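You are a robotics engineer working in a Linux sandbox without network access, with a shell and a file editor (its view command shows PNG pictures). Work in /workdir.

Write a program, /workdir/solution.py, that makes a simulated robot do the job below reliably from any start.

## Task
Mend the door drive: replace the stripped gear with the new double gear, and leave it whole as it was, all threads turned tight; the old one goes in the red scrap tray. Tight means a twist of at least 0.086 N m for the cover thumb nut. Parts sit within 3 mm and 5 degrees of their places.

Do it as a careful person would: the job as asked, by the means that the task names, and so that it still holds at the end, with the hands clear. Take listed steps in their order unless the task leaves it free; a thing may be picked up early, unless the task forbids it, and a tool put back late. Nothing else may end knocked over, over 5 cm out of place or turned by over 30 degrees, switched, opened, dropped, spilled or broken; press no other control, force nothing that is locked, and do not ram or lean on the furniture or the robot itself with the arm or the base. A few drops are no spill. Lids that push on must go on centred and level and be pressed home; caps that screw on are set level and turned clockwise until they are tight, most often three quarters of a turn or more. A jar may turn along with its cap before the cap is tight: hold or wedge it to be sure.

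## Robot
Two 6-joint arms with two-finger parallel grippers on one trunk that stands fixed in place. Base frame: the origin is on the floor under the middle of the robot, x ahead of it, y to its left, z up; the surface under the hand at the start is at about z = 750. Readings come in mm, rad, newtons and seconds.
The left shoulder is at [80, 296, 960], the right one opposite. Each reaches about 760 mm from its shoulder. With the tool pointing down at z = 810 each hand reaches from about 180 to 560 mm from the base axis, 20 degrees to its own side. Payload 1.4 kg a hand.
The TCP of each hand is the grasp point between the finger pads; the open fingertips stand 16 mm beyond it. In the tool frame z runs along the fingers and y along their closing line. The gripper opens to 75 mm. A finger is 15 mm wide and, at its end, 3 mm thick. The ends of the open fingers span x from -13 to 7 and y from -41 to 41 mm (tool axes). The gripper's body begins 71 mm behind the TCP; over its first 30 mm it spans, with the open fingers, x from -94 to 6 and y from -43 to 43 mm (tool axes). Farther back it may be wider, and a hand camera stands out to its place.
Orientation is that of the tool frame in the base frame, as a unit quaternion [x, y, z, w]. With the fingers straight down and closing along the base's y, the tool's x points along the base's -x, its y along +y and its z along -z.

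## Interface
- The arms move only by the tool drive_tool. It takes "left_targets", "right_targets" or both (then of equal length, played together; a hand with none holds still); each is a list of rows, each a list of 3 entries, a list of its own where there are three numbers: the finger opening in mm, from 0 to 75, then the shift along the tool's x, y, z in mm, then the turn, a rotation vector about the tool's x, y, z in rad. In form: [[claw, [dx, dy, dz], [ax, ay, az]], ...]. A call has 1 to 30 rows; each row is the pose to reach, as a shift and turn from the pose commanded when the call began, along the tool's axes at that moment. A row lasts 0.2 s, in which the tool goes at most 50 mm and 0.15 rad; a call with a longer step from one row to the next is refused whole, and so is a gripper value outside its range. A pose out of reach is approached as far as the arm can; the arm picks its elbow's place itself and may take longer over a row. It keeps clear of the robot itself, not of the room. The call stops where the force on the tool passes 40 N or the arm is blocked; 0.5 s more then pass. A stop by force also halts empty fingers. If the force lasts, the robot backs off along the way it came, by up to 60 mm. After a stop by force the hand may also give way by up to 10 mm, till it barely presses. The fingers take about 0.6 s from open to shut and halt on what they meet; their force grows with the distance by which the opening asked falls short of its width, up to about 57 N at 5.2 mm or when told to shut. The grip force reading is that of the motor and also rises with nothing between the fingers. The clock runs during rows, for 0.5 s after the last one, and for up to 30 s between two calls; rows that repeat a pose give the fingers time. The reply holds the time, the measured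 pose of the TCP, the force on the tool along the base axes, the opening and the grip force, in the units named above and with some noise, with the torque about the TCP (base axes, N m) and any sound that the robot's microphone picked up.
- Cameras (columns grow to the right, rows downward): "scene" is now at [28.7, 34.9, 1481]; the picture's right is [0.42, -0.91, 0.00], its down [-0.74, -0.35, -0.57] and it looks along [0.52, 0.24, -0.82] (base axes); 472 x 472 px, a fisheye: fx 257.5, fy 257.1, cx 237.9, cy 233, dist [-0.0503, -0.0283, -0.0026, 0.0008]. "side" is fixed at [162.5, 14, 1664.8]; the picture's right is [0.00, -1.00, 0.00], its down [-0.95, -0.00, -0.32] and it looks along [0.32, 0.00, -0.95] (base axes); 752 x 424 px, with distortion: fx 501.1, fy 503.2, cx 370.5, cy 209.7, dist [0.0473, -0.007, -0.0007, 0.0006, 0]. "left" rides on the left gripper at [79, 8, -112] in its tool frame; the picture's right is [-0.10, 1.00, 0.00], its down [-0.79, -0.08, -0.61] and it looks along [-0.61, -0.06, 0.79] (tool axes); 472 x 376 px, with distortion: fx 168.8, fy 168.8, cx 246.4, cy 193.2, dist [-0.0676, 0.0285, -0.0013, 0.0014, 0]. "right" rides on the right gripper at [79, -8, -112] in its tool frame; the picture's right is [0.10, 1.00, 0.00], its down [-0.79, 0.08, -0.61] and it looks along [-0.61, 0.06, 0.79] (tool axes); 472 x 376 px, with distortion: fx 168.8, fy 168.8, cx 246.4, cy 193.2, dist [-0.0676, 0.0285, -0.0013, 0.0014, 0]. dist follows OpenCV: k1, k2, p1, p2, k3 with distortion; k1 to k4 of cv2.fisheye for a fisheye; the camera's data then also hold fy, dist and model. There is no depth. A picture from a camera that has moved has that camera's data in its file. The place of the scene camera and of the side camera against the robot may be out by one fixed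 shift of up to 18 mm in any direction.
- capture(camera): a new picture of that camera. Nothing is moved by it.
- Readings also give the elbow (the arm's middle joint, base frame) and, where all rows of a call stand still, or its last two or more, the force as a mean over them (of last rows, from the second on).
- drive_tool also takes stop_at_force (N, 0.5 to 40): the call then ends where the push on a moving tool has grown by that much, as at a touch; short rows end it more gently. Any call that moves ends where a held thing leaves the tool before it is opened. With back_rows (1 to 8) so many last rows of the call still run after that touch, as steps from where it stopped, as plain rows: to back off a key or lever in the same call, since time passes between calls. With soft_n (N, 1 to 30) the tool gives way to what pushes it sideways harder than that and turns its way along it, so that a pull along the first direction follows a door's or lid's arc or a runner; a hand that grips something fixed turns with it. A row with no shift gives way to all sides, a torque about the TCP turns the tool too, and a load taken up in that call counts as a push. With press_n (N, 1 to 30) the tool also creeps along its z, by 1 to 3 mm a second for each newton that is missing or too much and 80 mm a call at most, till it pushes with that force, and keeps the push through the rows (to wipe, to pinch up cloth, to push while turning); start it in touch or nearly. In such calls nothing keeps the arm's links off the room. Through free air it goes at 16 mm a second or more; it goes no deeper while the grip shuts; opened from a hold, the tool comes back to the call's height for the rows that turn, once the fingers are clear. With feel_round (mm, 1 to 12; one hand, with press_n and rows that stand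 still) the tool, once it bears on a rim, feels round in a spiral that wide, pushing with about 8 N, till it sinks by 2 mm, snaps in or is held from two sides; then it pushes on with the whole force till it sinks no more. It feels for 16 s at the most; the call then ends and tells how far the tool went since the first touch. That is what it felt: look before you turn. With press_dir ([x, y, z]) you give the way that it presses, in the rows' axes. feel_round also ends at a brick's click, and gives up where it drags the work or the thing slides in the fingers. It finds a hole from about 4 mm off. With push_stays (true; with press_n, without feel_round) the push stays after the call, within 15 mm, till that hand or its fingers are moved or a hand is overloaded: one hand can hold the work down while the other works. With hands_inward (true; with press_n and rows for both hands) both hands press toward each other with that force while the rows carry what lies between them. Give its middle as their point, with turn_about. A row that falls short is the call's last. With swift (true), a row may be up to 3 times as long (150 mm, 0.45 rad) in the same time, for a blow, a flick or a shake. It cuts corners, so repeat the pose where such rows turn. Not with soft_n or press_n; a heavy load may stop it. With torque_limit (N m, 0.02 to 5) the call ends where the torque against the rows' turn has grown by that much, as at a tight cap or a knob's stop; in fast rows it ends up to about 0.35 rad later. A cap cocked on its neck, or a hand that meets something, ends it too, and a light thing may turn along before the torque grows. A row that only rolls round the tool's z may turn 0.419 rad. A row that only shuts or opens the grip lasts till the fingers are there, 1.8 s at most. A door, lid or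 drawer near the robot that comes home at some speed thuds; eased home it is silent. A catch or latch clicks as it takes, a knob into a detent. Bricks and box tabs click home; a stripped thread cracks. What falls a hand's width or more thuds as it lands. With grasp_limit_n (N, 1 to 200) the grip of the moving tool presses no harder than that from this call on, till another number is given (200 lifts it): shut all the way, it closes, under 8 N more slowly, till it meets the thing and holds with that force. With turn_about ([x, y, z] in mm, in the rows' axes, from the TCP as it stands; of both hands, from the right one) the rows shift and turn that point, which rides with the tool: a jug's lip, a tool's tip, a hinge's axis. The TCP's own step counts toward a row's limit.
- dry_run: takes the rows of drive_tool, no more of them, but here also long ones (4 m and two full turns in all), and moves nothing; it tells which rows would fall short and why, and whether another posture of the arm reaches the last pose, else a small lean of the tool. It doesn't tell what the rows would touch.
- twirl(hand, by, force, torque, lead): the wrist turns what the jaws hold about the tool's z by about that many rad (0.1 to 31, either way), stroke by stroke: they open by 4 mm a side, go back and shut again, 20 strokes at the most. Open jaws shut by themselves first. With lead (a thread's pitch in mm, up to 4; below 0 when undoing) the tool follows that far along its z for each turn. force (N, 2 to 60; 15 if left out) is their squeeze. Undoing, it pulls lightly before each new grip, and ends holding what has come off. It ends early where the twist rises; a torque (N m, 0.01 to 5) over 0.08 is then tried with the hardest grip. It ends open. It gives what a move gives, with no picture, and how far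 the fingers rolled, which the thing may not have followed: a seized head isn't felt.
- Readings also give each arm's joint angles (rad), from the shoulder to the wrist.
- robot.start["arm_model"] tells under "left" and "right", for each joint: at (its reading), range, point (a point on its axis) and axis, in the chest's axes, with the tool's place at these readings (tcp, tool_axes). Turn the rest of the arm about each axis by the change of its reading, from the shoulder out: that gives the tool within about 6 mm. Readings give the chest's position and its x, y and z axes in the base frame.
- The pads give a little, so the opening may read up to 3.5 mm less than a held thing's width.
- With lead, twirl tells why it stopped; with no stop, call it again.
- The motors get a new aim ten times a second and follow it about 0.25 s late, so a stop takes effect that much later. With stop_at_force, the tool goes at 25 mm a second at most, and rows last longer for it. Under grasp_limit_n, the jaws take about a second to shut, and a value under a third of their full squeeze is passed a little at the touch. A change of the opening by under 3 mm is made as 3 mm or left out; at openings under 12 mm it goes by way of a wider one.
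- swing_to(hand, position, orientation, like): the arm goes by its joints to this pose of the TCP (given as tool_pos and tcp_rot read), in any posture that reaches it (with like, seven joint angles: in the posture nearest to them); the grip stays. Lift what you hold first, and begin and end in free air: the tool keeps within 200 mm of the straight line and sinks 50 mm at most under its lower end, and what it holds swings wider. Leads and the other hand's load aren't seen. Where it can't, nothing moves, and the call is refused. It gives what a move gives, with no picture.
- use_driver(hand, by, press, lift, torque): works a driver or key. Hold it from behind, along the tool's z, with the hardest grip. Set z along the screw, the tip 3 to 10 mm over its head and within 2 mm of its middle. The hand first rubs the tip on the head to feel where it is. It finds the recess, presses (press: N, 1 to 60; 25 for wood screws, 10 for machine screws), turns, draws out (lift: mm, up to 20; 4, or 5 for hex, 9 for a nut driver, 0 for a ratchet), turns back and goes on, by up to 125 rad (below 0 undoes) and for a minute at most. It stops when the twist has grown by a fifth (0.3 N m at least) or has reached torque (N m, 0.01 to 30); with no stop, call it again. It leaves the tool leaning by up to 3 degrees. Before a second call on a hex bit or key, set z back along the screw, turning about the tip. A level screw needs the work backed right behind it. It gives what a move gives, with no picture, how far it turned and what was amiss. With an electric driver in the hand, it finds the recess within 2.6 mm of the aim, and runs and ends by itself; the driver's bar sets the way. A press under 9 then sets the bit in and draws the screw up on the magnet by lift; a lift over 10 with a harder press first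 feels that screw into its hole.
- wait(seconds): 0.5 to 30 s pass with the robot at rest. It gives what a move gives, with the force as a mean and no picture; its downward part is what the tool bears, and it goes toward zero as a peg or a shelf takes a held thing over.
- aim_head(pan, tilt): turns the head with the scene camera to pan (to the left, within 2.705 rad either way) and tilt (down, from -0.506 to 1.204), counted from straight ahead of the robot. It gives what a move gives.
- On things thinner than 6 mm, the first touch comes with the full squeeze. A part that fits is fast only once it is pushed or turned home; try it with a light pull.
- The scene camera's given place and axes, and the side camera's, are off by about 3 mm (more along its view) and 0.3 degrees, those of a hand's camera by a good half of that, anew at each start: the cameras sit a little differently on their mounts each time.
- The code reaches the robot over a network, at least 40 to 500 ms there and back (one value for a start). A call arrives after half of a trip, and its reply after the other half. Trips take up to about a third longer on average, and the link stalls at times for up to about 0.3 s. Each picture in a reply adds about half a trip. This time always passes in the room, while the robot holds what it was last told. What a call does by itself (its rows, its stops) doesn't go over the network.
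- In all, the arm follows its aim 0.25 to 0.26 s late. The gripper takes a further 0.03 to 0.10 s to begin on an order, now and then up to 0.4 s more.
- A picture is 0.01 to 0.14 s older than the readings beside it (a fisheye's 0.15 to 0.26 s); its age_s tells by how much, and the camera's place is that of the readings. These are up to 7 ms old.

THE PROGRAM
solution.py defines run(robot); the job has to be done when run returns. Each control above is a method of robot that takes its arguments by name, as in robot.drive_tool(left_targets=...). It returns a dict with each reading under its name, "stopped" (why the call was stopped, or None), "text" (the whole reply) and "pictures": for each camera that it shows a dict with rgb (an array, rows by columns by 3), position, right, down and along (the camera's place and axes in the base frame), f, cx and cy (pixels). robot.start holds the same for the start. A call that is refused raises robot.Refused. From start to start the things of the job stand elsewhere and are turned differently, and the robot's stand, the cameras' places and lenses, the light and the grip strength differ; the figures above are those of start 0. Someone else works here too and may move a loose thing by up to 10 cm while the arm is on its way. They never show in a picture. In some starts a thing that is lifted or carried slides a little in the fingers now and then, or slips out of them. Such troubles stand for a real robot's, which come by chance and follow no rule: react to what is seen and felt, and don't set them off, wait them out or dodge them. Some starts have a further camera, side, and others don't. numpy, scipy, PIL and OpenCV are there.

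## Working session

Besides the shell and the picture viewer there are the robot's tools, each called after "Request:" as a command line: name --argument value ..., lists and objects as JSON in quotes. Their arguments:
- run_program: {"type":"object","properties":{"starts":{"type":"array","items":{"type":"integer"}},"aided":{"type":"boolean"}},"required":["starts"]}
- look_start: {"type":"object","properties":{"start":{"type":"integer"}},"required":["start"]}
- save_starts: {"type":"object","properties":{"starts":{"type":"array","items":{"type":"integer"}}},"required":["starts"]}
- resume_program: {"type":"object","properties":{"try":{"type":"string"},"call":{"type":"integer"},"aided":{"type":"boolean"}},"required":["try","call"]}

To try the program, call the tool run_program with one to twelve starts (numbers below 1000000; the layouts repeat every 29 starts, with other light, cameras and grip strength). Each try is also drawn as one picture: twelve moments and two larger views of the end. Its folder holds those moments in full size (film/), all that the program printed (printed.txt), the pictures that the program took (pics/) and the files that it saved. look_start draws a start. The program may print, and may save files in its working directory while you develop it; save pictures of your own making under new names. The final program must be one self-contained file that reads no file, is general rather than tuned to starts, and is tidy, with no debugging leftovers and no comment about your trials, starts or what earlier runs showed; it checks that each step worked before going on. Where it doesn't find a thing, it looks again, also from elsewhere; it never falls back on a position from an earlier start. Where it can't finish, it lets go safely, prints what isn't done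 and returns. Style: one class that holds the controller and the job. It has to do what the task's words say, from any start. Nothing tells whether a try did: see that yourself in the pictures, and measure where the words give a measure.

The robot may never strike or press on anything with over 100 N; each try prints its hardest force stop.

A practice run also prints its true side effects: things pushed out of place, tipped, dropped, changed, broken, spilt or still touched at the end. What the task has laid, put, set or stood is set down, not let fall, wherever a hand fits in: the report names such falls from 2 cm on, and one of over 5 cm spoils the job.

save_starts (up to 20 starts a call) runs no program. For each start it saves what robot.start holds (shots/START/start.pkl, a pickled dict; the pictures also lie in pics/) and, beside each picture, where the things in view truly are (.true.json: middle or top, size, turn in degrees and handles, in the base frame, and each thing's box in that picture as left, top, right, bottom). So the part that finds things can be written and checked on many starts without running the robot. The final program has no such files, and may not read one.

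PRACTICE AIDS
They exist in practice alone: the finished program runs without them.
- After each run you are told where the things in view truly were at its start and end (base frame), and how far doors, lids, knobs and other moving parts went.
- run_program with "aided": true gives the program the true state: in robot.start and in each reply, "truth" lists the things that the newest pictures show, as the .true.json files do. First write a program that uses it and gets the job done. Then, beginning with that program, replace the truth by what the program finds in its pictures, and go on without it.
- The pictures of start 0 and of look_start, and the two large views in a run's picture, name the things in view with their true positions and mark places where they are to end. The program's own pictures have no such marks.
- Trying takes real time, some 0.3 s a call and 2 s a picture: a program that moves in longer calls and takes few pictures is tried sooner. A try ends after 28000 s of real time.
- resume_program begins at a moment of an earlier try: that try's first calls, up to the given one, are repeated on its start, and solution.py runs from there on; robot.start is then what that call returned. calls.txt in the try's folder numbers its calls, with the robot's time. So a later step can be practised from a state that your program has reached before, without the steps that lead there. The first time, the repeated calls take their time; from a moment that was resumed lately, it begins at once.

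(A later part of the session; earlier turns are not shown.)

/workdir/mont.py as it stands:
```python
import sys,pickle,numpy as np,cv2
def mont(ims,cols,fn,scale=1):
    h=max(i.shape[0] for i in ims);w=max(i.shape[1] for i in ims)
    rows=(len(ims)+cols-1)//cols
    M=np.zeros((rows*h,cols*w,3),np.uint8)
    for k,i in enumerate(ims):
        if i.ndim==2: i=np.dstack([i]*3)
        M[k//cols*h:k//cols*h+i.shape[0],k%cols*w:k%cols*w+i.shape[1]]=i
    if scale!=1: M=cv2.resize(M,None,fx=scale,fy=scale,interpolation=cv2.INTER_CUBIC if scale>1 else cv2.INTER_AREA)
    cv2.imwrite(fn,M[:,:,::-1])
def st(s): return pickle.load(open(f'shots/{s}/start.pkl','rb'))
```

View /workdir/v/a.png

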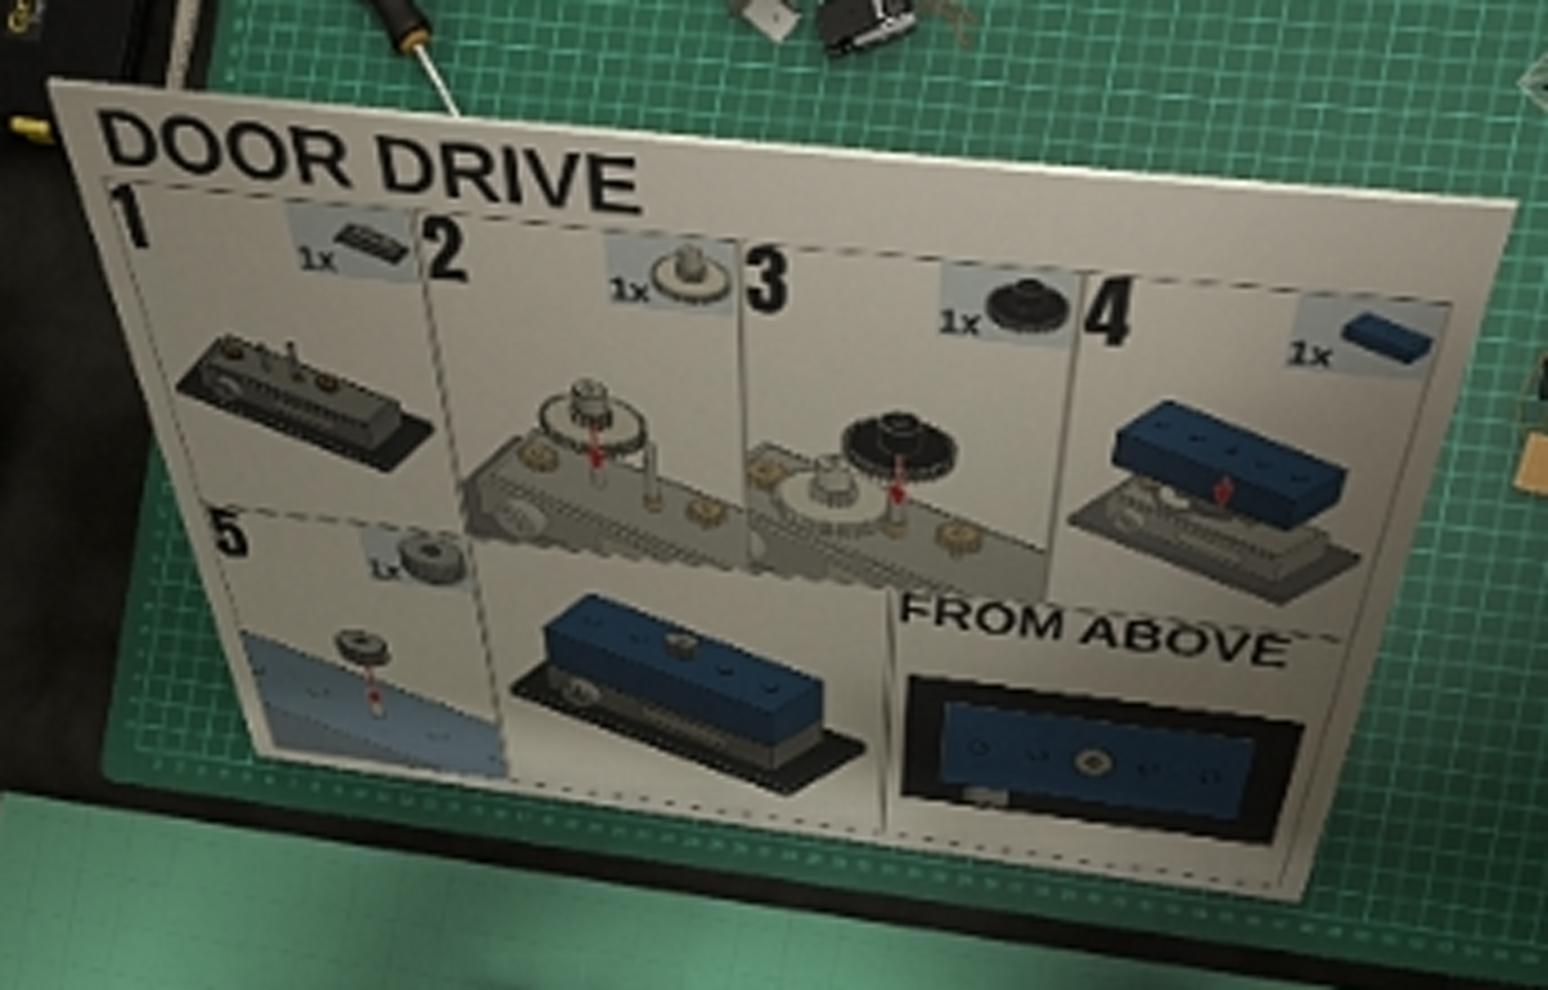

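View /workdir/v/b.png

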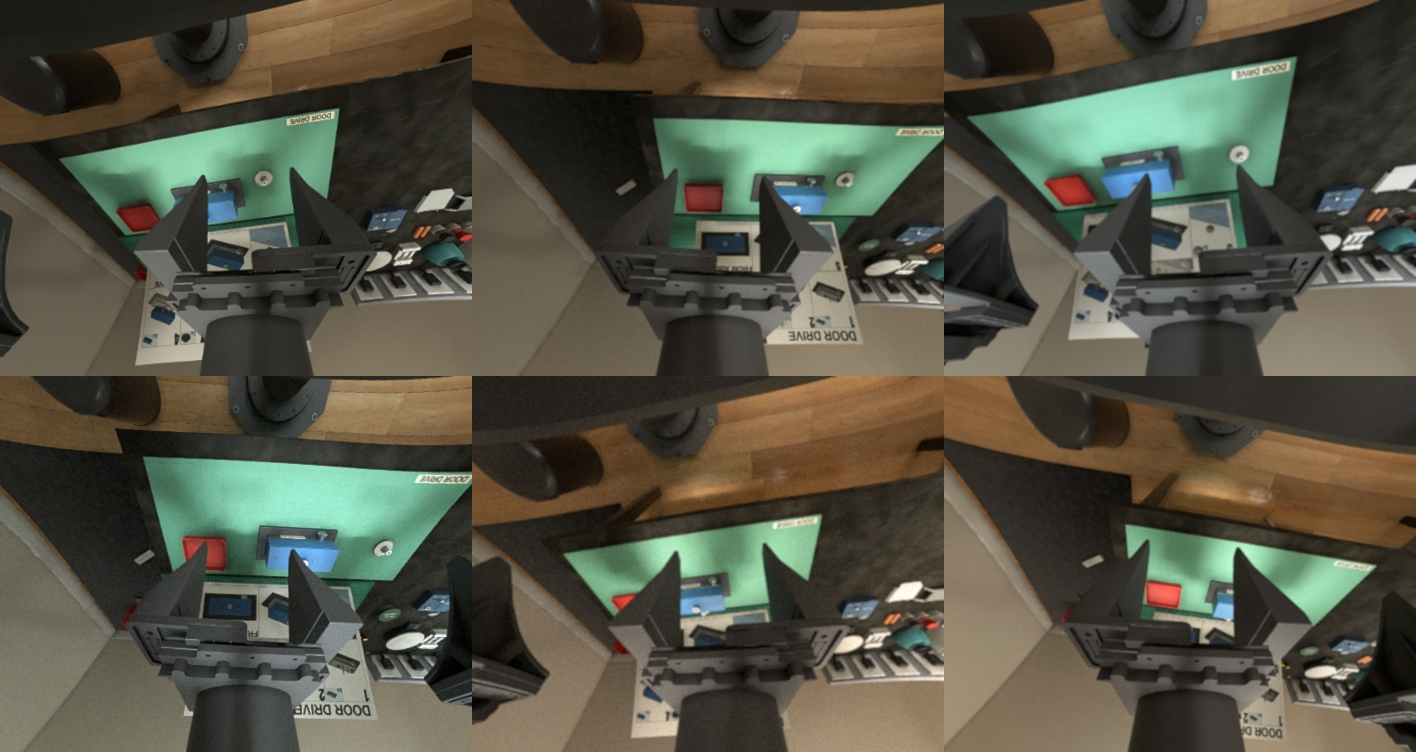

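```bash
cd /workdir; cat > solution.py <<'E'
import numpy as np, pickle, time
from scipy.spatial.transform import Rotation as Ro
def tool_R(head, tilt):
    # head: direction in which the hand camera looks (rad), tilt: fingers lean that way
    R0=np.array([[-1,0,0],[0,1,0],[0,0,-1.]])
    return Ro.from_euler('z',head).as_matrix()@Ro.from_euler('y',-tilt).as_matrix()@R0
class A:
    def __init__(s,robot,h):
        s.r=robot;s.h=h;st=robot.start
        s.p=np.array(st[h+'_tool_pos']);s.R=Ro.from_quat(st[h+'_tcp_rot']).as_matrix();s.g=75
    def rows(s,p,R,step=25,astep=0.1,hold=0):
        d=s.R.T@(np.array(p)-s.p);w=Ro.from_matrix(s.R.T@R).as_rotvec()
        n=int(max(1,np.ceil(np.linalg.norm(d)/step),np.ceil(np.linalg.norm(w)/astep)))
        return [[s.g,(d*min(k,n)/n).tolist(),(w*min(k,n)/n).tolist()] for k in range(1,n+1+hold)]
    def go(s,p,R,**k):
        r=s.r.drive_tool(**{s.h+'_targets':s.rows(p,R,hold=1)},**k)
        s.p=np.array(p,float);s.R=R
        print('GO',np.round(p,1),'err',np.round(np.array(r[s.h+'_tool_pos'])-p,1),np.round(np.degrees(Ro.from_matrix(Ro.from_quat(r[s.h+'_tcp_rot']).as_matrix()@R.T).as_rotvec()),2),r['stopped'],list(r['pictures']),r[s.h+'_joint angles'],r[s.h+'_contact_force'])
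        return r
def run(robot):
    st=robot.start
    print(list(st)); print([a for a in dir(robot) if not a.startswith('_')])
    T={t['name']:t for t in st['truth']} if isinstance(st['truth'],list) else st['truth']
    print(T)
    L=A(robot,'left');Rr=A(robot,'right')
    r=Rr.go([250,-330,985],tool_R(0,0))
    print(r['text']); print(list(r))
    c=np.array(T['cover thumb nut']['centre'])
    log=[]
    for head,tilt,dz in [(-0.5,0.15,100),(-0.5,0.15,40),(-1.57,0.15,40),(-1.57,0.0,40),(-1.0,0,30),(0,0,30),(0.8,0,30)]:
        R=tool_R(head,tilt)
        print(robot.dry_run(left_targets=L.rows(c+[0,0,dz],R))['text'])
        r=L.go(c+[0,0,dz],R)
        r=robot.capture(camera='left'); log.append(r)
    print(r['text']); print(list(r))
    log.append(robot.capture(camera='scene'))
    log.append(robot.capture(camera='side'))
    pickle.dump(log,open('log.pkl','wb'))
E
```

```text
(no output)
```

Request:
run_program --starts '[3]' --aided true

```text
start 3: the program ran to its end; ended at 16 s after 24 calls; force stops 2, the hardest at 40 N; side effects: gt cover is still touched; picture: runs/003_start3/film.png
truly, at the start (base frame, mm): double gear middle [433.0, 180.0, 770.0], turned -63.0 degrees; drive cover middle [465.0, 40.0, 808.0], turned -90.0 degrees; cover thumb nut middle [465.0, 40.0, 831.0], turned -90.0 degrees; red scrap tray top [497.0, -165.0, 762.0], turned -90.0 degrees; door drive middle [465.0, 40.0, 796.0], turned -90.0 degrees; drive board middle [435.0, 40.0, 754.0], turned -90.0 degrees; scrap tray middle [497.0, -165.0, 767.0], turned -90.0 degrees; drive leaflet middle [690.0, 20.0, 886.0], turned -90.0 degrees
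truly, at the end (base frame, mm): double gear middle [433.0, 180.0, 770.0], turned -63.0 degrees; drive cover middle [465.0, 40.0, 808.0], turned -90.0 degrees; cover thumb nut middle [465.0, 40.0, 831.0], turned -90.0 degrees; red scrap tray top [497.0, -165.0, 762.0], turned -90.0 degrees; door drive middle [465.0, 40.0, 796.0], turned -90.0 degrees; drive board middle [435.0, 40.0, 754.0], turned -90.0 degrees; drive leaflet middle [690.0, 20.0, 886.0], turned -90.0 degrees; scrap tray middle [497.0, -165.0, 767.0], turned -90.0 degrees; craft mat middle [800.0, 0.0, 751.0], turned -90.0 degrees; circuit board middle [765.0, -247.0, 755.0], turned -98.0 degrees; board plug middle [797.0, -244.0, 756.0], turned -90.0 degrees; ribbed cover middle [783.0, -260.0, 757.0], turned -113.0 degrees; model console middle [909.0, 31.0, 760.0], turned -64.0 degrees; board lead middle [810.0, -243.0, 754.0]; console bracket middle [910.0, 70.0, 765.0], turned -122.0 degrees; polish tin lid middle [700.0, 405.0, 766.0], turned -90.0 degrees
9]
chest axes: [[1.0, 0.0, 0.0], [0.0, 1.0, 0.0], [0.0, 0.0, 1.0]]
head pan, tilt: [-0.332, 1.201]
['stopped', 'text', 'time_s', 'left_tool_pos', 'left_tcp_rot', 'left_contact_force', 'left_ft_torque', 'left_opening', 'left_finger_force', 'left_joint angles', 'left_elbow', 'right_tool_pos', 'right_tcp_rot', 'right_contact_force', 'right_ft_torque', 'right_opening', 'right_finger_force', 'right_joint angles', 'right_elbow', "right joints allow a turn about the tool's z of", 'chest position', 'chest axes', 'head pan, tilt', 'truth', 'pictures']
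every row is in reach
GO [465.  40. 931.] err [ 27.3 -13.7   9.8] [-4.58 -7.2   0.86] None [] [0.562, 1.03, 0.0, 0.426, 1.386, 1.581, 0.075] [-9.5, 7.0, -4.9]
every row is in reach
GO [465.  40. 871.] err [ -3.9   5.7 -15.9] [1.43 2.33 0.73] None [] [0.562, 1.0, 0.0, 0.826, 1.215, 1.581, 0.075] [11.8, -8.0, 0.0]
every row is in reach
GO [465.  40. 871.] err [-0.2  3.8 -7.4] [0.8  0.7  0.55] None [] [0.599, 0.953, 0.0, 0.876, 1.243, 1.454, -0.956] [-2.8, 2.1, -1.9]
every row is in reach
GO [465.  40. 871.] err [10.6 -5.5  2.7] [-2.43 -2.43  0.04] None [] [0.637, 1.089, 0.0, 0.59, 1.403, 1.562, -0.932] [-12.8, 9.9, -2.7]
left hand would fall short: row 5, 6 (row 5: joint 4 at its end (1 is at the shoulder); short by 2.0 mm and 0.087 rad; no clear posture reaches the last pose from here; it does with the tool turned by [0.14, -0.227, 0.0] rad about the base axes)
GO [465.  40. 861.] err [ 39.3 -31.7   5.2] [ -6.84 -11.08 -11.57] None [] [0.625, 1.196, 0.0, 0.407, 1.311, 1.564, -0.579] [-8.4, 6.1, -4.4]
left hand would fall short: row 3, 4, 5, 6, 7, 8, 9, 10 (row 3: joint 4 at its end (1 is at the shoulder); short by 2.0 mm and 0.105 rad; no clear posture reaches the last pose from here; it does with the tool turned by [-0.262, 0.052, 0.0] rad about the base axes)
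GO [465.  40. 861.] err [ 31.5 -26.1 -16.4] [ -1.56 -11.13 -57.33] stopped in row 4 (left hand): the force on the tool passed its limit at 40 N (the readings are from after the stop); the commanded pose is now the measured one [] [0.611, 1.208, 0.0, 0.464, 1.281, 1.566, -0.393] [11.4, -6.9, 0.8]
every row is in reach
GO [465.  40. 861.] err [ 31.6 -28.3 -11.5] [  1.23 -13.1  -91.29] stopped in row 4 (left hand): the force on the tool passed its limit at 40 N (the readings are from after the stop); the commanded pose is now the measured one [] [0.593, 1.225, 0.0, 0.41, 1.302, 1.548, -0.204] [1.9, -0.3, 1.3]
taken
['stopped', 'text', 'taken', 'truth', 'pictures']
```

```bash
cd /workdir; ls -R runs/003_start3; cat runs/003_start3/printed.txt | cut -c1-600 | head -40; cat runs/003_start3/calls.txt | cut -c1-200
```

```text
runs/003_start3:
calls.txt
film
film.png
log.pkl
pics
printed.txt
solution.py

runs/003_start3/film:
00_0s.png
01_0s.png
02_5s.png
03_5s.png
04_5s.png
05_11s.png
06_11s.png
07_16s.png
08_16s.png
09_16s.png
10_16s.png
11_16s.png

runs/003_start3/pics:
000_left.json
000_left.png
000_right.json
000_right.png
000_scene.json
000_scene.png
000_side.json
000_side.png
005_left.json
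005_left.png
008_left.json
008_left.png
011_left.json
011_left.png
015_left.json
015_left.png
018_left.json
018_left.png
021_left.json
021_left.png
024_left.json
024_left.png
025_scene.json
025_scene.png
026_side.json
026_side.png
['stopped', 'text', 'time_s', 'left_tool_pos', 'left_tcp_rot', 'left_contact_force', 'left_ft_torque', 'left_opening', 'left_finger_force', 'left_joint angles', 'left_elbow', 'right_tool_pos', 'right_tcp_rot', 'right_contact_force', 'right_ft_torque', 'right_opening', 'right_finger_force', 'right_joint angles', 'right_elbow', 'chest position', 'chest axes', 'head pan, tilt', 'truth', 'pictures', 'arm_model']
['Refused', 'start']
{'double gear': {'name': 'double gear', 'centre': [433.0, 180.0, 770.0], 'size': [39.0, 39.0, 25.0], 'yaw': -63.0, 'tilt': 0, 'foot_top_z': [758.0, 783.0]}, 'drive cover': {'name': 'drive cover', 'centre': [465.0, 40.0, 808.0], 'size': [136.0, 54.0, 34.0], 'yaw': -90.0, 'tilt': 0, 'foot_top_z': [791.0, 825.0]}, 'cover thumb nut': {'name': 'cover thumb nut', 'centre': [465.0, 40.0, 831.0], 'size': [18.0, 17.0, 13.0], 'yaw': -90.0, 'tilt': 0, 'foot_top_z': [825.0, 838.0]}, 'red scrap tray': {'name': 'red scrap tray', 'top': [497.0, -165.0, 762.0], 'size': [88.0, 78.0], 'yaw': -90.0}, 'door drive
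GO [ 250 -330  985] err [ 2.8 -0.3 -0.6] [-0.23 -0.11 -0.23] None [] [-0.126, -0.129, 0.0, 1.929, 1.339, 1.574, -0.12] [4.8, 0.2, 2.1]
time_s: 2.4
left_tool_pos: [302.0, 146.6, 986.3]
left_tcp_rot: [0.001, 1.0, 0.001, 0.006]
left_contact_force: [-1.0, -0.3, 1.1]
left_ft_torque: [-0.01, 0.01, 0.01]
left_opening: 74.9
left_finger_force: 0.0
left_joint angles: [0.496, 0.19, 0.0, 1.588, 1.353, 1.578, 0.494]
left_elbow: [121.7, 267.1, 1218.9]
right_tool_pos: [252.8, -330.3, 984.4]
right_tcp_rot: [0.002, 1.0, -0.002, 0.001]
right_contact_force: [4.8, 0.2, 2.1]
right_ft_torque: [-0.05, -0.06, -0.08]
right_opening: 74.9
right_finger_force: 0.1
right_joint angles: [-0.126, -0.129, 0.0, 1.929, 1.339, 1.574, -0.12]
right_elbow: [45.9, -298.3, 1222.0]
right joints allow a turn about the tool's z of: [2.269, -2.094]
chest position: [-0.1, 0.0, 959.9]
chest axes: [[1.0, 0.0, 0.0], [0.0, 1.0, 0.0], [0.0, 0.0, 1.0]]
head pan, tilt: [-0.332, 1.201]
['stopped', 'text', 'time_s', 'left_tool_pos', 'left_tcp_rot', 'left_contact_force', 'left_ft_torque', 'left_opening', 'left_finger_force', 'left_joint angles', 'left_elbow', 'right_tool_pos', 'right_tcp_rot', 'right_contact_force', 'right_ft_torque', 'right_opening', 'right_finger_force', 'right_joint angles', 'right_elbow', "right joints allow a turn about the tool's z of", 'chest position', 'chest axes', 'head pan, tilt', 'truth', 'pictures']
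every row is in reach
GO [465.  40. 931.] err [ 27.3 -13.7   9.8] [-4.58 -7.2   0.86] None [] [0.562, 1.03, 0.0, 0.426, 1.386, 1.581, 0.075] [-9.5, 7.0, -4.9]
every row is in reach
GO [465.  40. 871.] err [ -3.9   5.7 -15.9] [1.43 2.33 0.73] None [] [0.562, 1.0, 0.0, 0.826, 1.215, 1.581, 0.075] [11.8, -8.0, 0.0]
every row is in reach
GO [465.  40. 871.] err [-0.2  3.8 -7.4] [0.8  0.7  0.55] None [] [0.599, 0.953, 0.0, 0.876, 1.243, 1.454, -0.956] [-2.8, 2.1, -1.9]
every row is in reach
GO [465.  40. 871.] err [10.6 -5.5  2.7] [-2.43 -2.43  0.04] None [] [0.637, 1.089, 0.0, 0.59, 1.403, 1.562, -0.932] [-12.8, 9.9, -2.7]
left hand would fall short: row 5, 6 (row 5: joint 4 at its end (1 is at the shoulder); short by 2.0 mm and 0.087 rad; no clear posture reaches the last pose from here; it does with the tool turned by [0.14, -0.227, 0.0] rad about the base axes)
GO [465.  40. 861.] err [ 39.3 -31.7   5.2] [ -6.84 -11.08 -11.57] None [] [0.625, 1.196, 0.0, 0.407, 1.311, 1.564, -0.579] [-8.4, 6.1, -4.4]
left hand would fall short: row 3, 4, 5, 6, 7, 8, 9, 10 (row 3: joint 4 at its end (1 is at the shoulder); short by 2.0 mm and 0.105 rad; no clear posture reaches the last pose from here; it does with the tool turned by [-0.262, 0.052, 0.0] rad about the base axes)
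GO [465.  40. 861.] err [ 31.5 -26.1 -16.4] [ -1.56 -11.13 -57.33] stopped in row 4 (left hand): the force on the tool passed its limit at 40 N (the readings are from after the stop); the commanded pose is now the measured one [] [0.611, 1.208, 0.0, 0.464, 1.281, 1.566, -0.393] [11.4, -6.9, 0.8]
every row is in reach
GO [465.  40. 861.] err [ 31.6 -28.3 -11.5] [  1.23 -13.1  -91.29] stopped in row 4 (left hand): the force on the tool passed its limit at 40 N (the readings are from after the stop); the commanded pose is now the measured one [] [0.593, 1.225, 0.0, 0.41, 1.302, 1.548, -0.204] [1.9, -0.3, 1.3]
1 2.4 s drive_tool
2 2.5 s dry_run
3 5.0 s drive_tool
4 5.1 s capture
5 5.2 s dry_run
6 6.5 s drive_tool
7 6.6 s capture
8 6.7 s dry_run
9 9.7 s drive_tool
10 9.8 s capture
11 9.8 s dry_run
12 11.0 s drive_tool
13 11.1 s capture
14 11.2 s dry_run
15 12.8 s drive_tool
16 12.8 s capture
17 12.9 s dry_run
18 14.5 s drive_tool
19 14.6 s capture
20 14.7 s dry_run
21 15.9 s drive_tool
22 16.0 s capture
23 16.1 s capture
24 16.2 s capture
```

View /workdir/runs/003_start3/film.png

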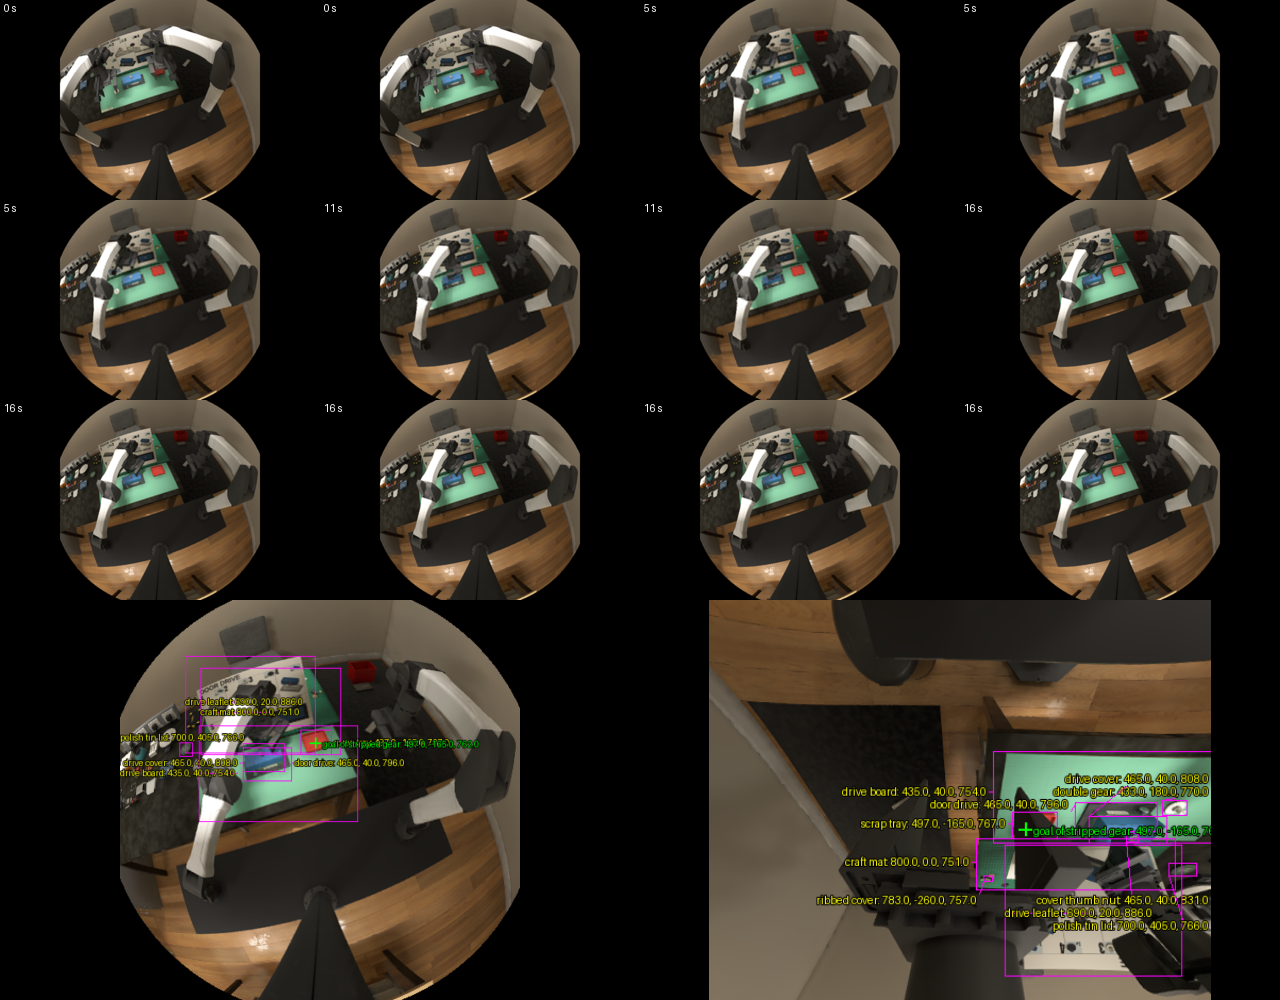

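```bash
cd /workdir; cat > kin.py <<'E'
import numpy as np,pickle
from scipy.spatial.transform import Rotation as Ro
J=[0,1,3,4,5,6]
def rot(v): return Ro.from_rotvec(v).as_matrix()
def tool_R(head, tilt):
    R0=np.array([[-1,0,0],[0,1,0],[0,0,-1.]])
    return Ro.from_euler('z',head).as_matrix()@Ro.from_euler('y',-tilt).as_matrix()@R0
class Kin:
    def __init__(s,st,h):
        m=st['arm_model'][h]
        s.at=np.array(m['at'])[J];s.pt=np.array(m['point'])[J]+[0,0,960];s.ax=np.array(m['axis'])[J];s.ax/=np.linalg.norm(s.ax,axis=1)[:,None]
        s.rng=np.array(m['range'])[J];s.p=np.array(m['tcp'])+[0,0,960];s.R=Ro.from_matrix(np.array(m['tool_axes']).T).as_matrix()
    def fk(s,q):
        R=np.eye(3);t=np.zeros(3);P=[];A=[]
        for i in range(6):
            P.append(R@s.pt[i]+t);A.append(R@s.ax[i])
            Q=rot(s.ax[i]*(q[i]-s.at[i]))
            t=t+R@(s.pt[i]-Q@s.pt[i]);R=R@Q
        p=R@s.p+t
        Jm=np.array([np.r_[np.cross(a,p-c),a] for a,c in zip(A,P)]).T
        return p,R@s.R,Jm
    def ik(s,p,R,q=None):
        q=s.at.copy() if q is None else np.array(q,float)
        W=np.array([1,1,1,200,200,200.])
        for it in range(100):
            a,B,Jm=s.fk(q)
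            e=np.r_[p-a,Ro.from_matrix(R@B.T).as_rotvec()]*W
            if np.abs(e).max()<1e-3: break
            Jw=Jm*W[:,None]
            d=np.linalg.solve(Jw.T@Jw+np.eye(6)*4,Jw.T@e)
            q+=d*min(1,0.3/np.abs(d).max()); q[2]=max(q[2],0.26)
        return q,np.abs(e).max()
E
python3 -c "
from kin import *
st=pickle.load(open('shots/3/start.pkl','rb'))
K=Kin(st,'left');np.set_printoptions(precision=3,suppress=True)
c=np.array([465,40,831.])
M=[[0.562, 1.03, 0.0, 0.426, 1.386, 1.581, 0.075],[0.562, 1.0, 0.0, 0.826, 1.215, 1.581, 0.075],[0.599, 0.953, 0.0, 0.876, 1.243, 1.454, -0.956],[0.637, 1.089, 0.0, 0.59, 1.403, 1.562, -0.932],[0.625, 1.196, 0.0, 0.407, 1.311, 1.564, -0.579]]
for (head,tilt,dz),m in zip([(-0.5,0.15,100),(-0.5,0.15,40),(-1.57,0.15,40),(-1.57,0.0,40),(-1.0,0,30)],M):
    q,e=K.ik(c+[0,0,dz],tool_R(head,tilt)); m=np.array(m)[J]
    print(q,e,m-q,K.fk(m)[0]-c-[0,0,dz])
"
python3 -c "
from mont import *
import glob
mont([cv2.imread(f)[:,:,::-1] for f in sorted(glob.glob('runs/003_start3/pics/0[012][1-9]_left.png'))][:6],3,'v/a.png',1.2)
"
```

```text
[0.568 1.106 0.31  1.576 1.581 0.067] 0.00026232596614995485 [-0.006 -0.076  0.116 -0.19  -0.     0.008] [ 27.204 -14.084   9.953]
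[0.568 0.963 0.831 1.198 1.581 0.067] 0.00032038399706380005 [-0.006  0.037 -0.005  0.017 -0.     0.008] [ -4.113   5.64  -15.685]
[ 0.603  0.939  0.872  1.245  1.447 -0.962] 6.724927754930832e-05 [-0.004  0.014  0.004 -0.002  0.007  0.006] [-0.241  3.48  -7.189]
[ 0.644  1.111  0.564  1.466  1.571 -0.926] 1.3910407255779878e-05 [-0.007 -0.022  0.026 -0.063 -0.009 -0.006] [10.704 -5.425  2.739]
[ 0.607  2.049  2.06  15.671  1.573 -0.395] 399.44680149426017 [  0.018  -0.853  -1.653 -14.36   -0.009  -0.184] [ 38.859 -31.933   5.103]
```

View /workdir/v/a.png

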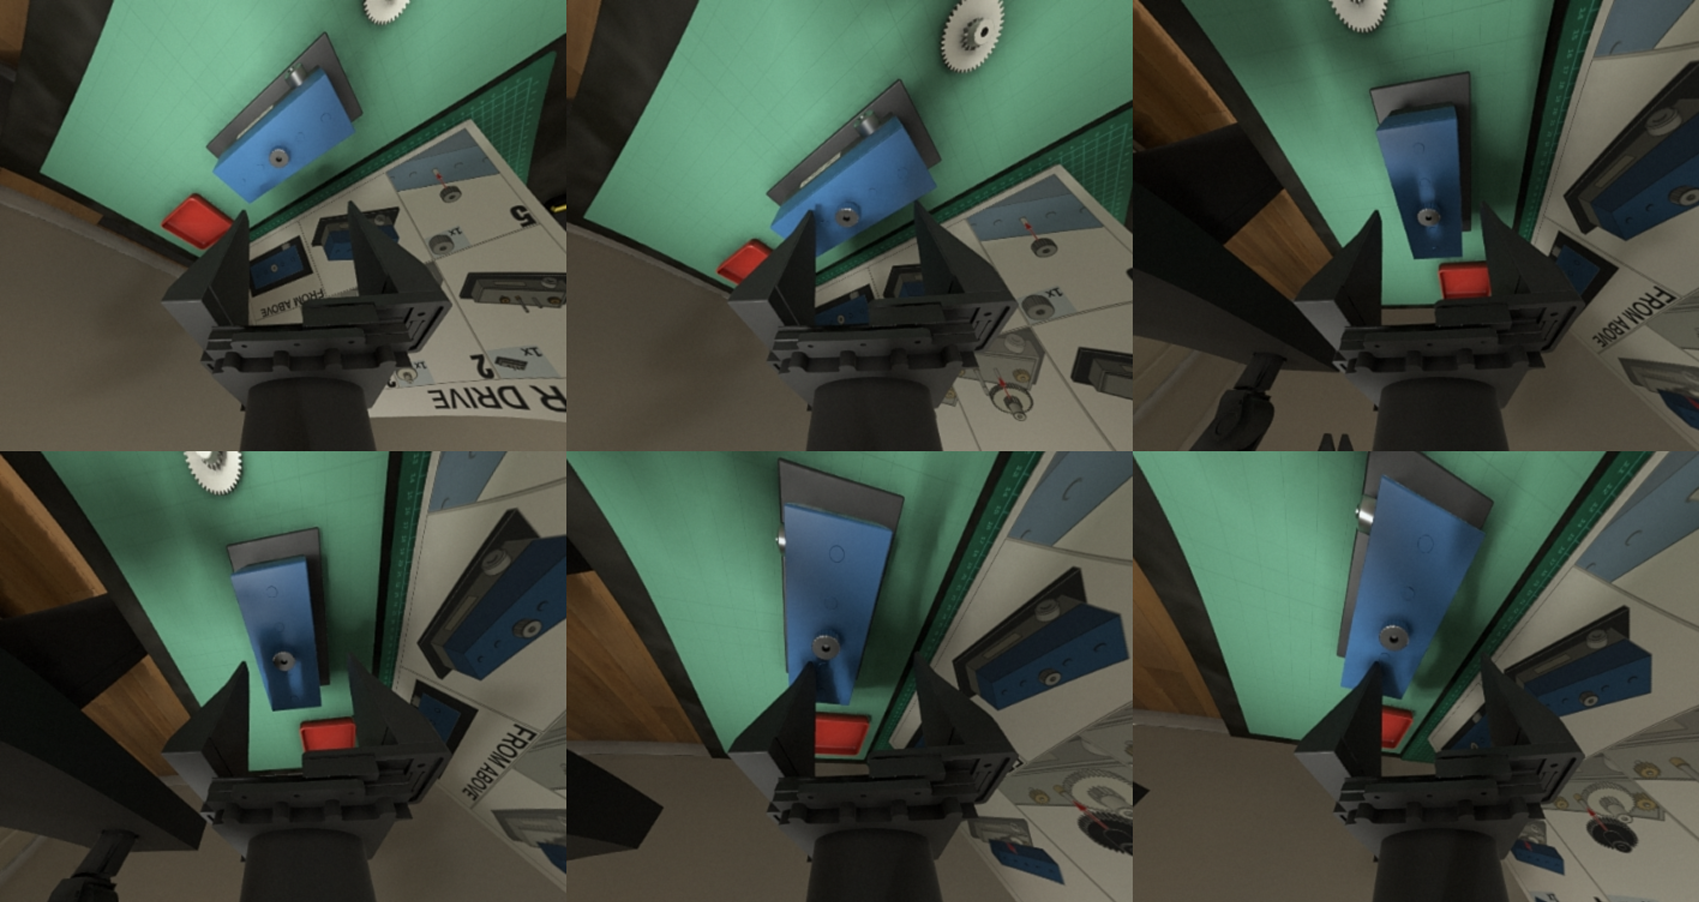

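```bash
cd /workdir; python3 -c "
from mont import *
a=cv2.imread('runs/003_start3/pics/008_left.png')[:,:,::-1][0:220,130:380]
b=cv2.imread('runs/003_start3/pics/011_left.png')[:,:,::-1][30:250,130:380]
mont([a,b],2,'v/a.png',3.6)
"
```

```text
(no output)
```

View /workdir/v/a.png

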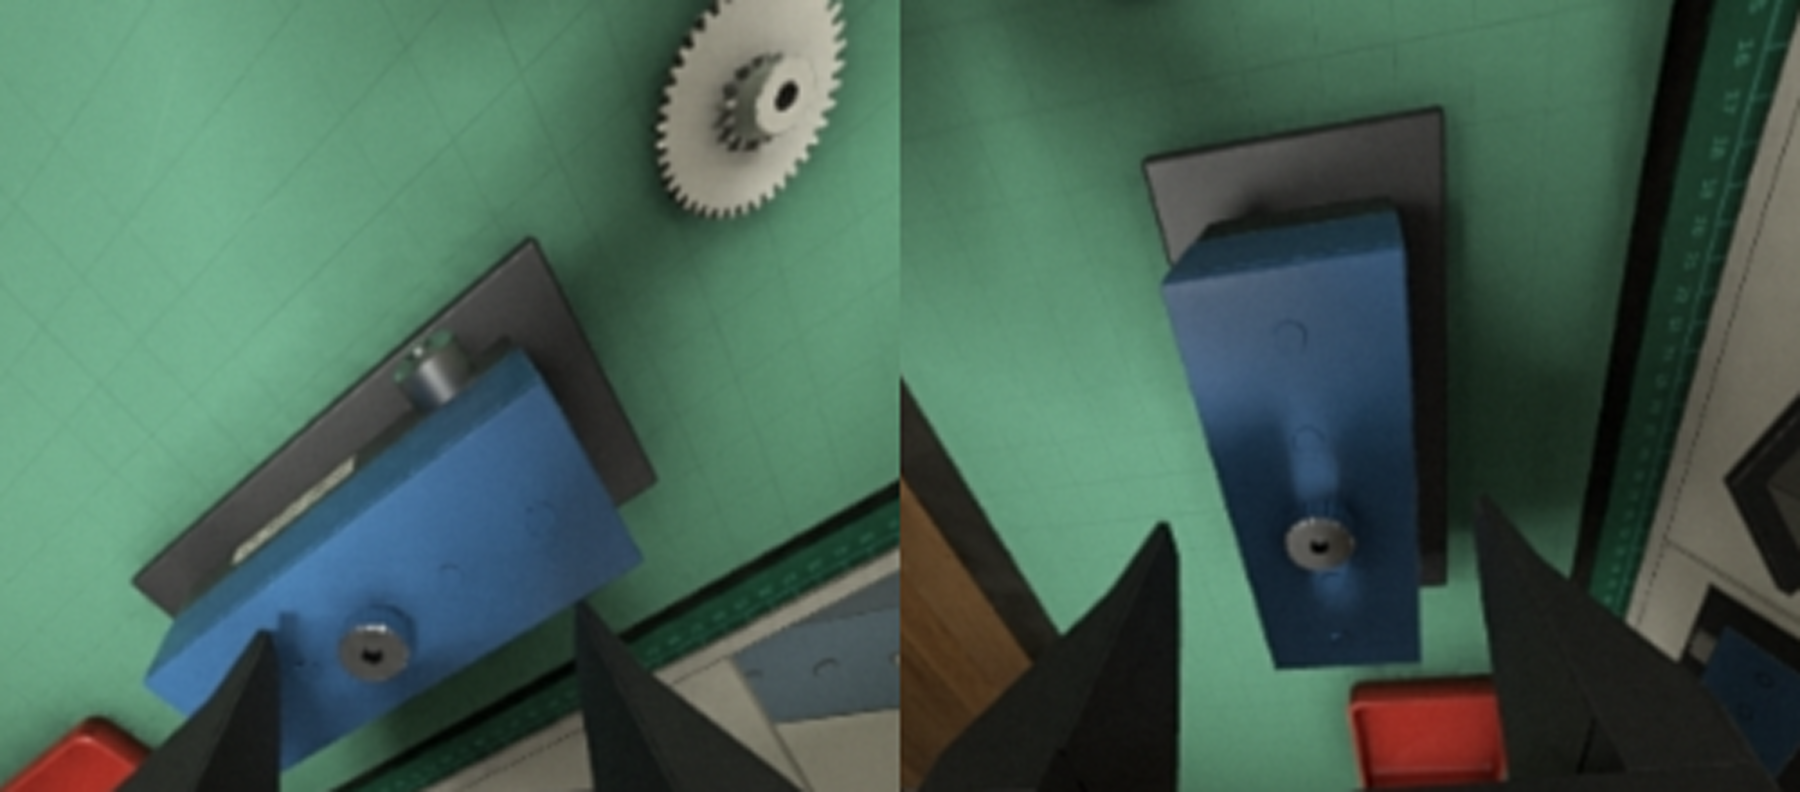

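```bash
cd /workdir; cat > cam.py <<'E'
import numpy as np,cv2,json,pickle
from scipy.spatial.transform import Rotation as Ro
from scipy.optimize import least_squares
from scipy import ndimage as ndi
def rot(v): return Ro.from_rotvec(v).as_matrix()
class View:
    def __init__(s,pic):
        s.pic=pic;s.rgb=pic['rgb'];s.p=np.array(pic['position'],float)
        s.R=Ro.from_matrix(np.array([pic['right'],pic['down'],pic['along']]).T).as_matrix()
        s.f=np.array([pic['f'],pic.get('fy',pic['f'])]);s.c=np.array([pic['cx'],pic['cy']]);s.k=np.array(pic.get('dist',np.zeros(5)));s.fish=pic.get('model')=='fisheye'
    def proj(s,P):
        X=(np.asarray(P,float)-s.p)@s.R
        k=s.k
        if s.fish:
            r=np.hypot(X[...,0],X[...,1])+1e-9;t=np.arctan2(r,X[...,2]);t2=t*t
            d=t*(1+t2*(k[0]+t2*(k[1]+t2*(k[2]+t2*k[3]))))/r
            u=X[...,:2]*d[...,None]; u[t>1.4]=1e3
        else:
            z=np.maximum(X[...,2],1e-3);x=X[...,0]/z;y=X[...,1]/z;r2=x*x+y*y
            g=1+r2*(k[0]+r2*(k[1]+r2*k[4]))
            u=np.stack([x*g+2*k[2]*x*y+k[3]*(r2+2*x*x),y*g+k[2]*(r2+2*y*y)+2*k[3]*x*y],-1)
            u[r2>4]=1e3
        return u*s.f+s.c
    def ray(s,uv):
        uv=np.asarray(uv,float);K=np.array([[s.f[0],0,s.c[0]],[0,s.f[1],s.c[1]],[0,0,1]])
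        if s.fish: n=cv2.fisheye.undistortPoints(uv.reshape(-1,1,2),K,s.k)
        else: n=cv2.undistortPointsIter(uv.reshape(-1,1,2),K,s.k,None,None,(3,30,1e-8))
        n=n.reshape(uv.shape);d=np.concatenate([n,np.ones(uv.shape[:-1]+(1,))],-1)@s.R.T
        return d/np.linalg.norm(d,axis=-1,keepdims=True)
    def hit(s,uv,z):
        d=s.ray(uv);return s.p+d*((z-s.p[2])/d[...,2])[...,None]
def load(fn):
    p=json.load(open(fn[:-4]+'.json'));p['rgb']=np.ascontiguousarray(cv2.imread(fn)[:,:,::-1]);return p
def toD(v,c,yaw):
    Q=rot([0,0,np.radians(yaw)]);v.p=Q.T@(v.p-np.array([c[0],c[1],758.]));v.R=Q.T@v.R;return v
def seg(a,b,n=30): return np.linspace(a,b,n)
def rect(x0,x1,y0,y1,z): return [seg([x0,y0,z],[x1,y0,z]),seg([x1,y0,z],[x1,y1,z]),seg([x1,y1,z],[x0,y1,z]),seg([x0,y1,z],[x0,y0,z])]
def circ(c,r,n=40):
    a=np.linspace(0,2*np.pi,n);return np.array(c)+np.c_[r*np.cos(a),r*np.sin(a),0*a]
def draw(v,lines,sc=3,col=(255,0,255),im=None):
    if im is None: im=cv2.resize(v.rgb,None,fx=sc,fy=sc,interpolation=cv2.INTER_CUBIC)
    for L in lines:
        u=v.proj(L);u=u[np.abs(u).max(1)<1500]
        if len(u)>1: cv2.polylines(im,[np.round(((u+.5)*sc-.5)*16).astype(np.int32)],False,col,1,cv2.LINE_AA,4)
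    return im
E
python3 -c "
from cam import *;from mont import mont
L=rect(-300,300,-158,98,0)+rect(-86,86,-42,42,3)+rect(-68,68,-27,27,33)+rect(-68,68,-27,27,67)+[circ([0,0,80],9)]
ims=[draw(toD(View(load(f'runs/003_start3/pics/{k}_left.png')),[465,40],-90),L,2) for k in ['005','011']]
mont(ims,2,'v/a.png')
"
```

```text
(no output)
```

View /workdir/v/a.png

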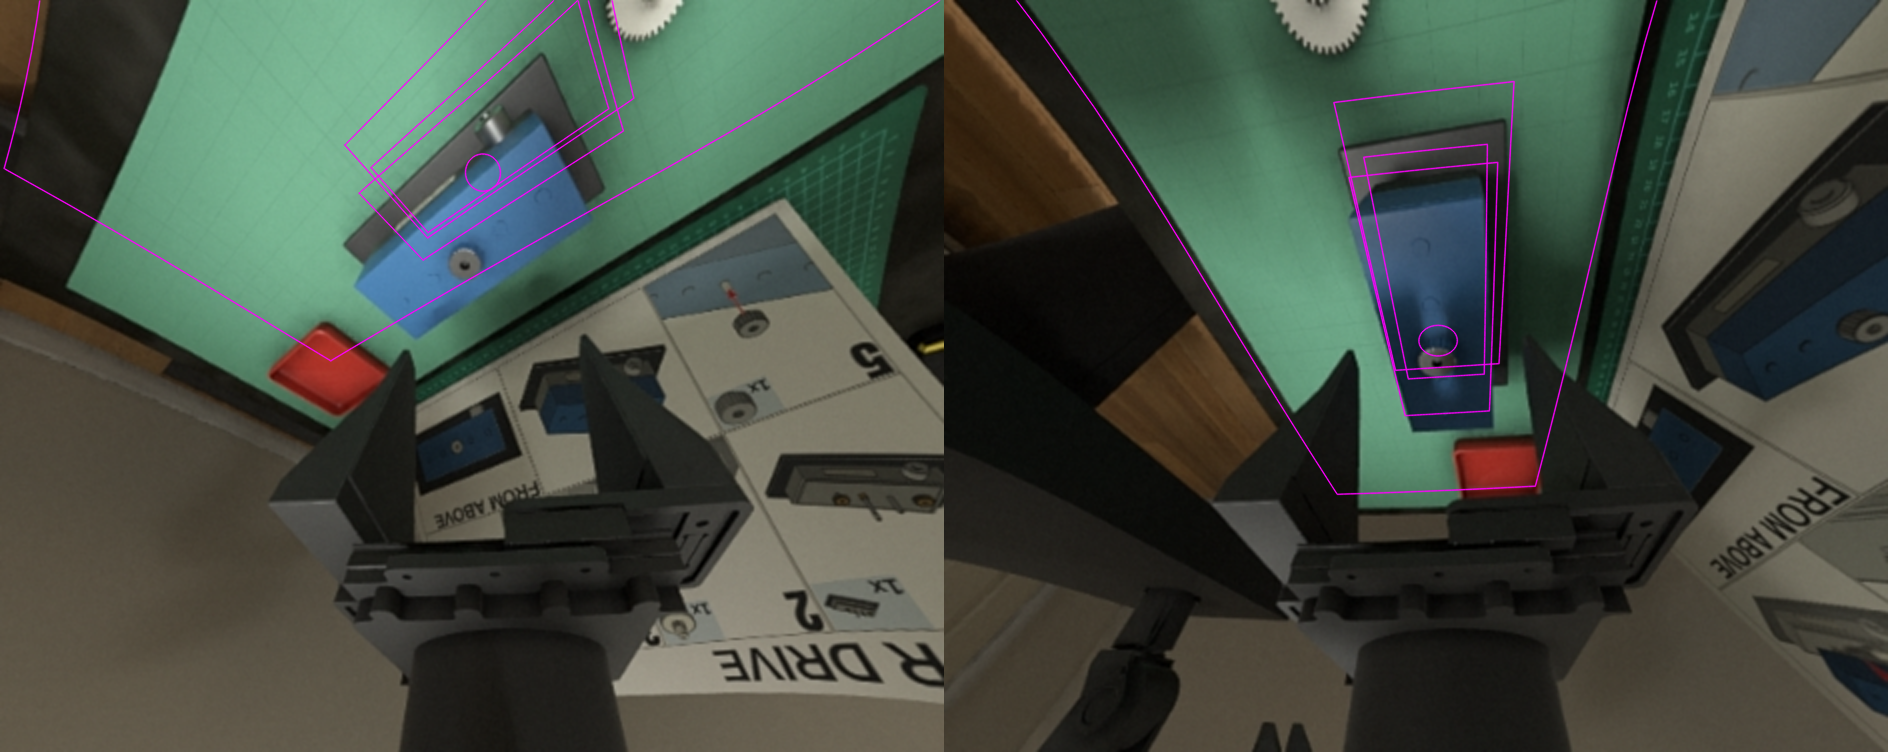

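```bash
cd /workdir; cat > fit0.py <<'E'
from cam import *;from mont import mont
np.set_printoptions(precision=2,suppress=True)
def classes(rgb):
    x=cv2.GaussianBlur(rgb.astype(np.float32),(0,0),0.7)+4;s=x.sum(2)
    r,g,b=[x[...,i]/s for i in range(3)]
    return r,g,b,s/3
for k in ['005','008','011','015','018']:
    p=load(f'runs/003_start3/pics/{k}_left.png');print(k,p['position'],p['along'],p['age_s'])
pts={'005':([[-86,-42,3],[86,-42,3],[-86,42,3],[68,27,67],[68,-27,67],[-68,27,67],[0,0,80],[300,-158,0],[300,98,0]][:8],[[542,54],[344,245],[605,191],[417,338],[356,286],[594,214],[464,266],[67,287]]),
'011':([[-86,-42,3],[-86,42,3],[86,42,3],[68,27,67],[68,-27,67],[-68,-27,67],[0,0,80]],np.array([[1339,149],[1505,120],[1507,385],[1493,427],[1413,431],[1350,216],[1437,363]])-[944,0])}
for k,(P,U) in pts.items():
    v=toD(View(load(f'runs/003_start3/pics/{k}_left.png')),[465,40],-90);p0,R0=v.p.copy(),v.R.copy();U=(np.array(U)+.5)/2-.5
    def f(x):
        v.p=p0+x[:3];v.R=rot(x[3:])@R0;return (v.proj(P)-U).ravel()
    o=least_squares(f,np.zeros(6));print(k,o.x[:3],np.degrees(o.x[3:]),f(o.x))
    t=np.array([79,8,-112.]);Rc=np.array([[-0.10, 1.00, 0.00],[-0.79, -0.08, -0.61],[-0.61, -0.06, 0.79]]).T
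    print('tcp read',p0-R0@Rc.T@t,'true',v.p-v.R@Rc.T@t)
E
python3 fit0.py
```

```text
005 [401.5, 84.3, 1025.5] [0.6941, -0.4419, -0.5682] 0.033
008 [385.8, 93.9, 958.0] [0.581, -0.3714, -0.7242] 0.039
011 [472.9, 137.3, 964.2] [-0.0591, -0.711, -0.7007] 0.036
015 [480.1, 116.9, 983.5] [-0.0197, -0.6464, -0.7627] 0.042
018 [464.5, 99.6, 961.0] [0.2943, -0.6896, -0.6616] 0.029
005 [-11.85   3.75  -8.27] [-8.21  6.62 -3.04] [-0.06  0.02  0.76 -0.91 -0.52 -1.02 -0.29  1.25 -1.08 -0.36  0.02  2.13
  0.93 -1.71  0.13  0.55]
tcp read [ 14.69  29.18 185.23] true [ -3.27  16.79 158.32]
011 [-4.35 11.75  4.36] [-2.1   3.21 -3.15] [ 0.96 -0.28 -0.31  0.24 -0.22 -1.72  0.45  0.69 -0.5   1.12 -0.42  0.16
  0.08 -0.47]
tcp read [ -3.48   0.01 106.34] true [-14.23   3.04 106.07]
```

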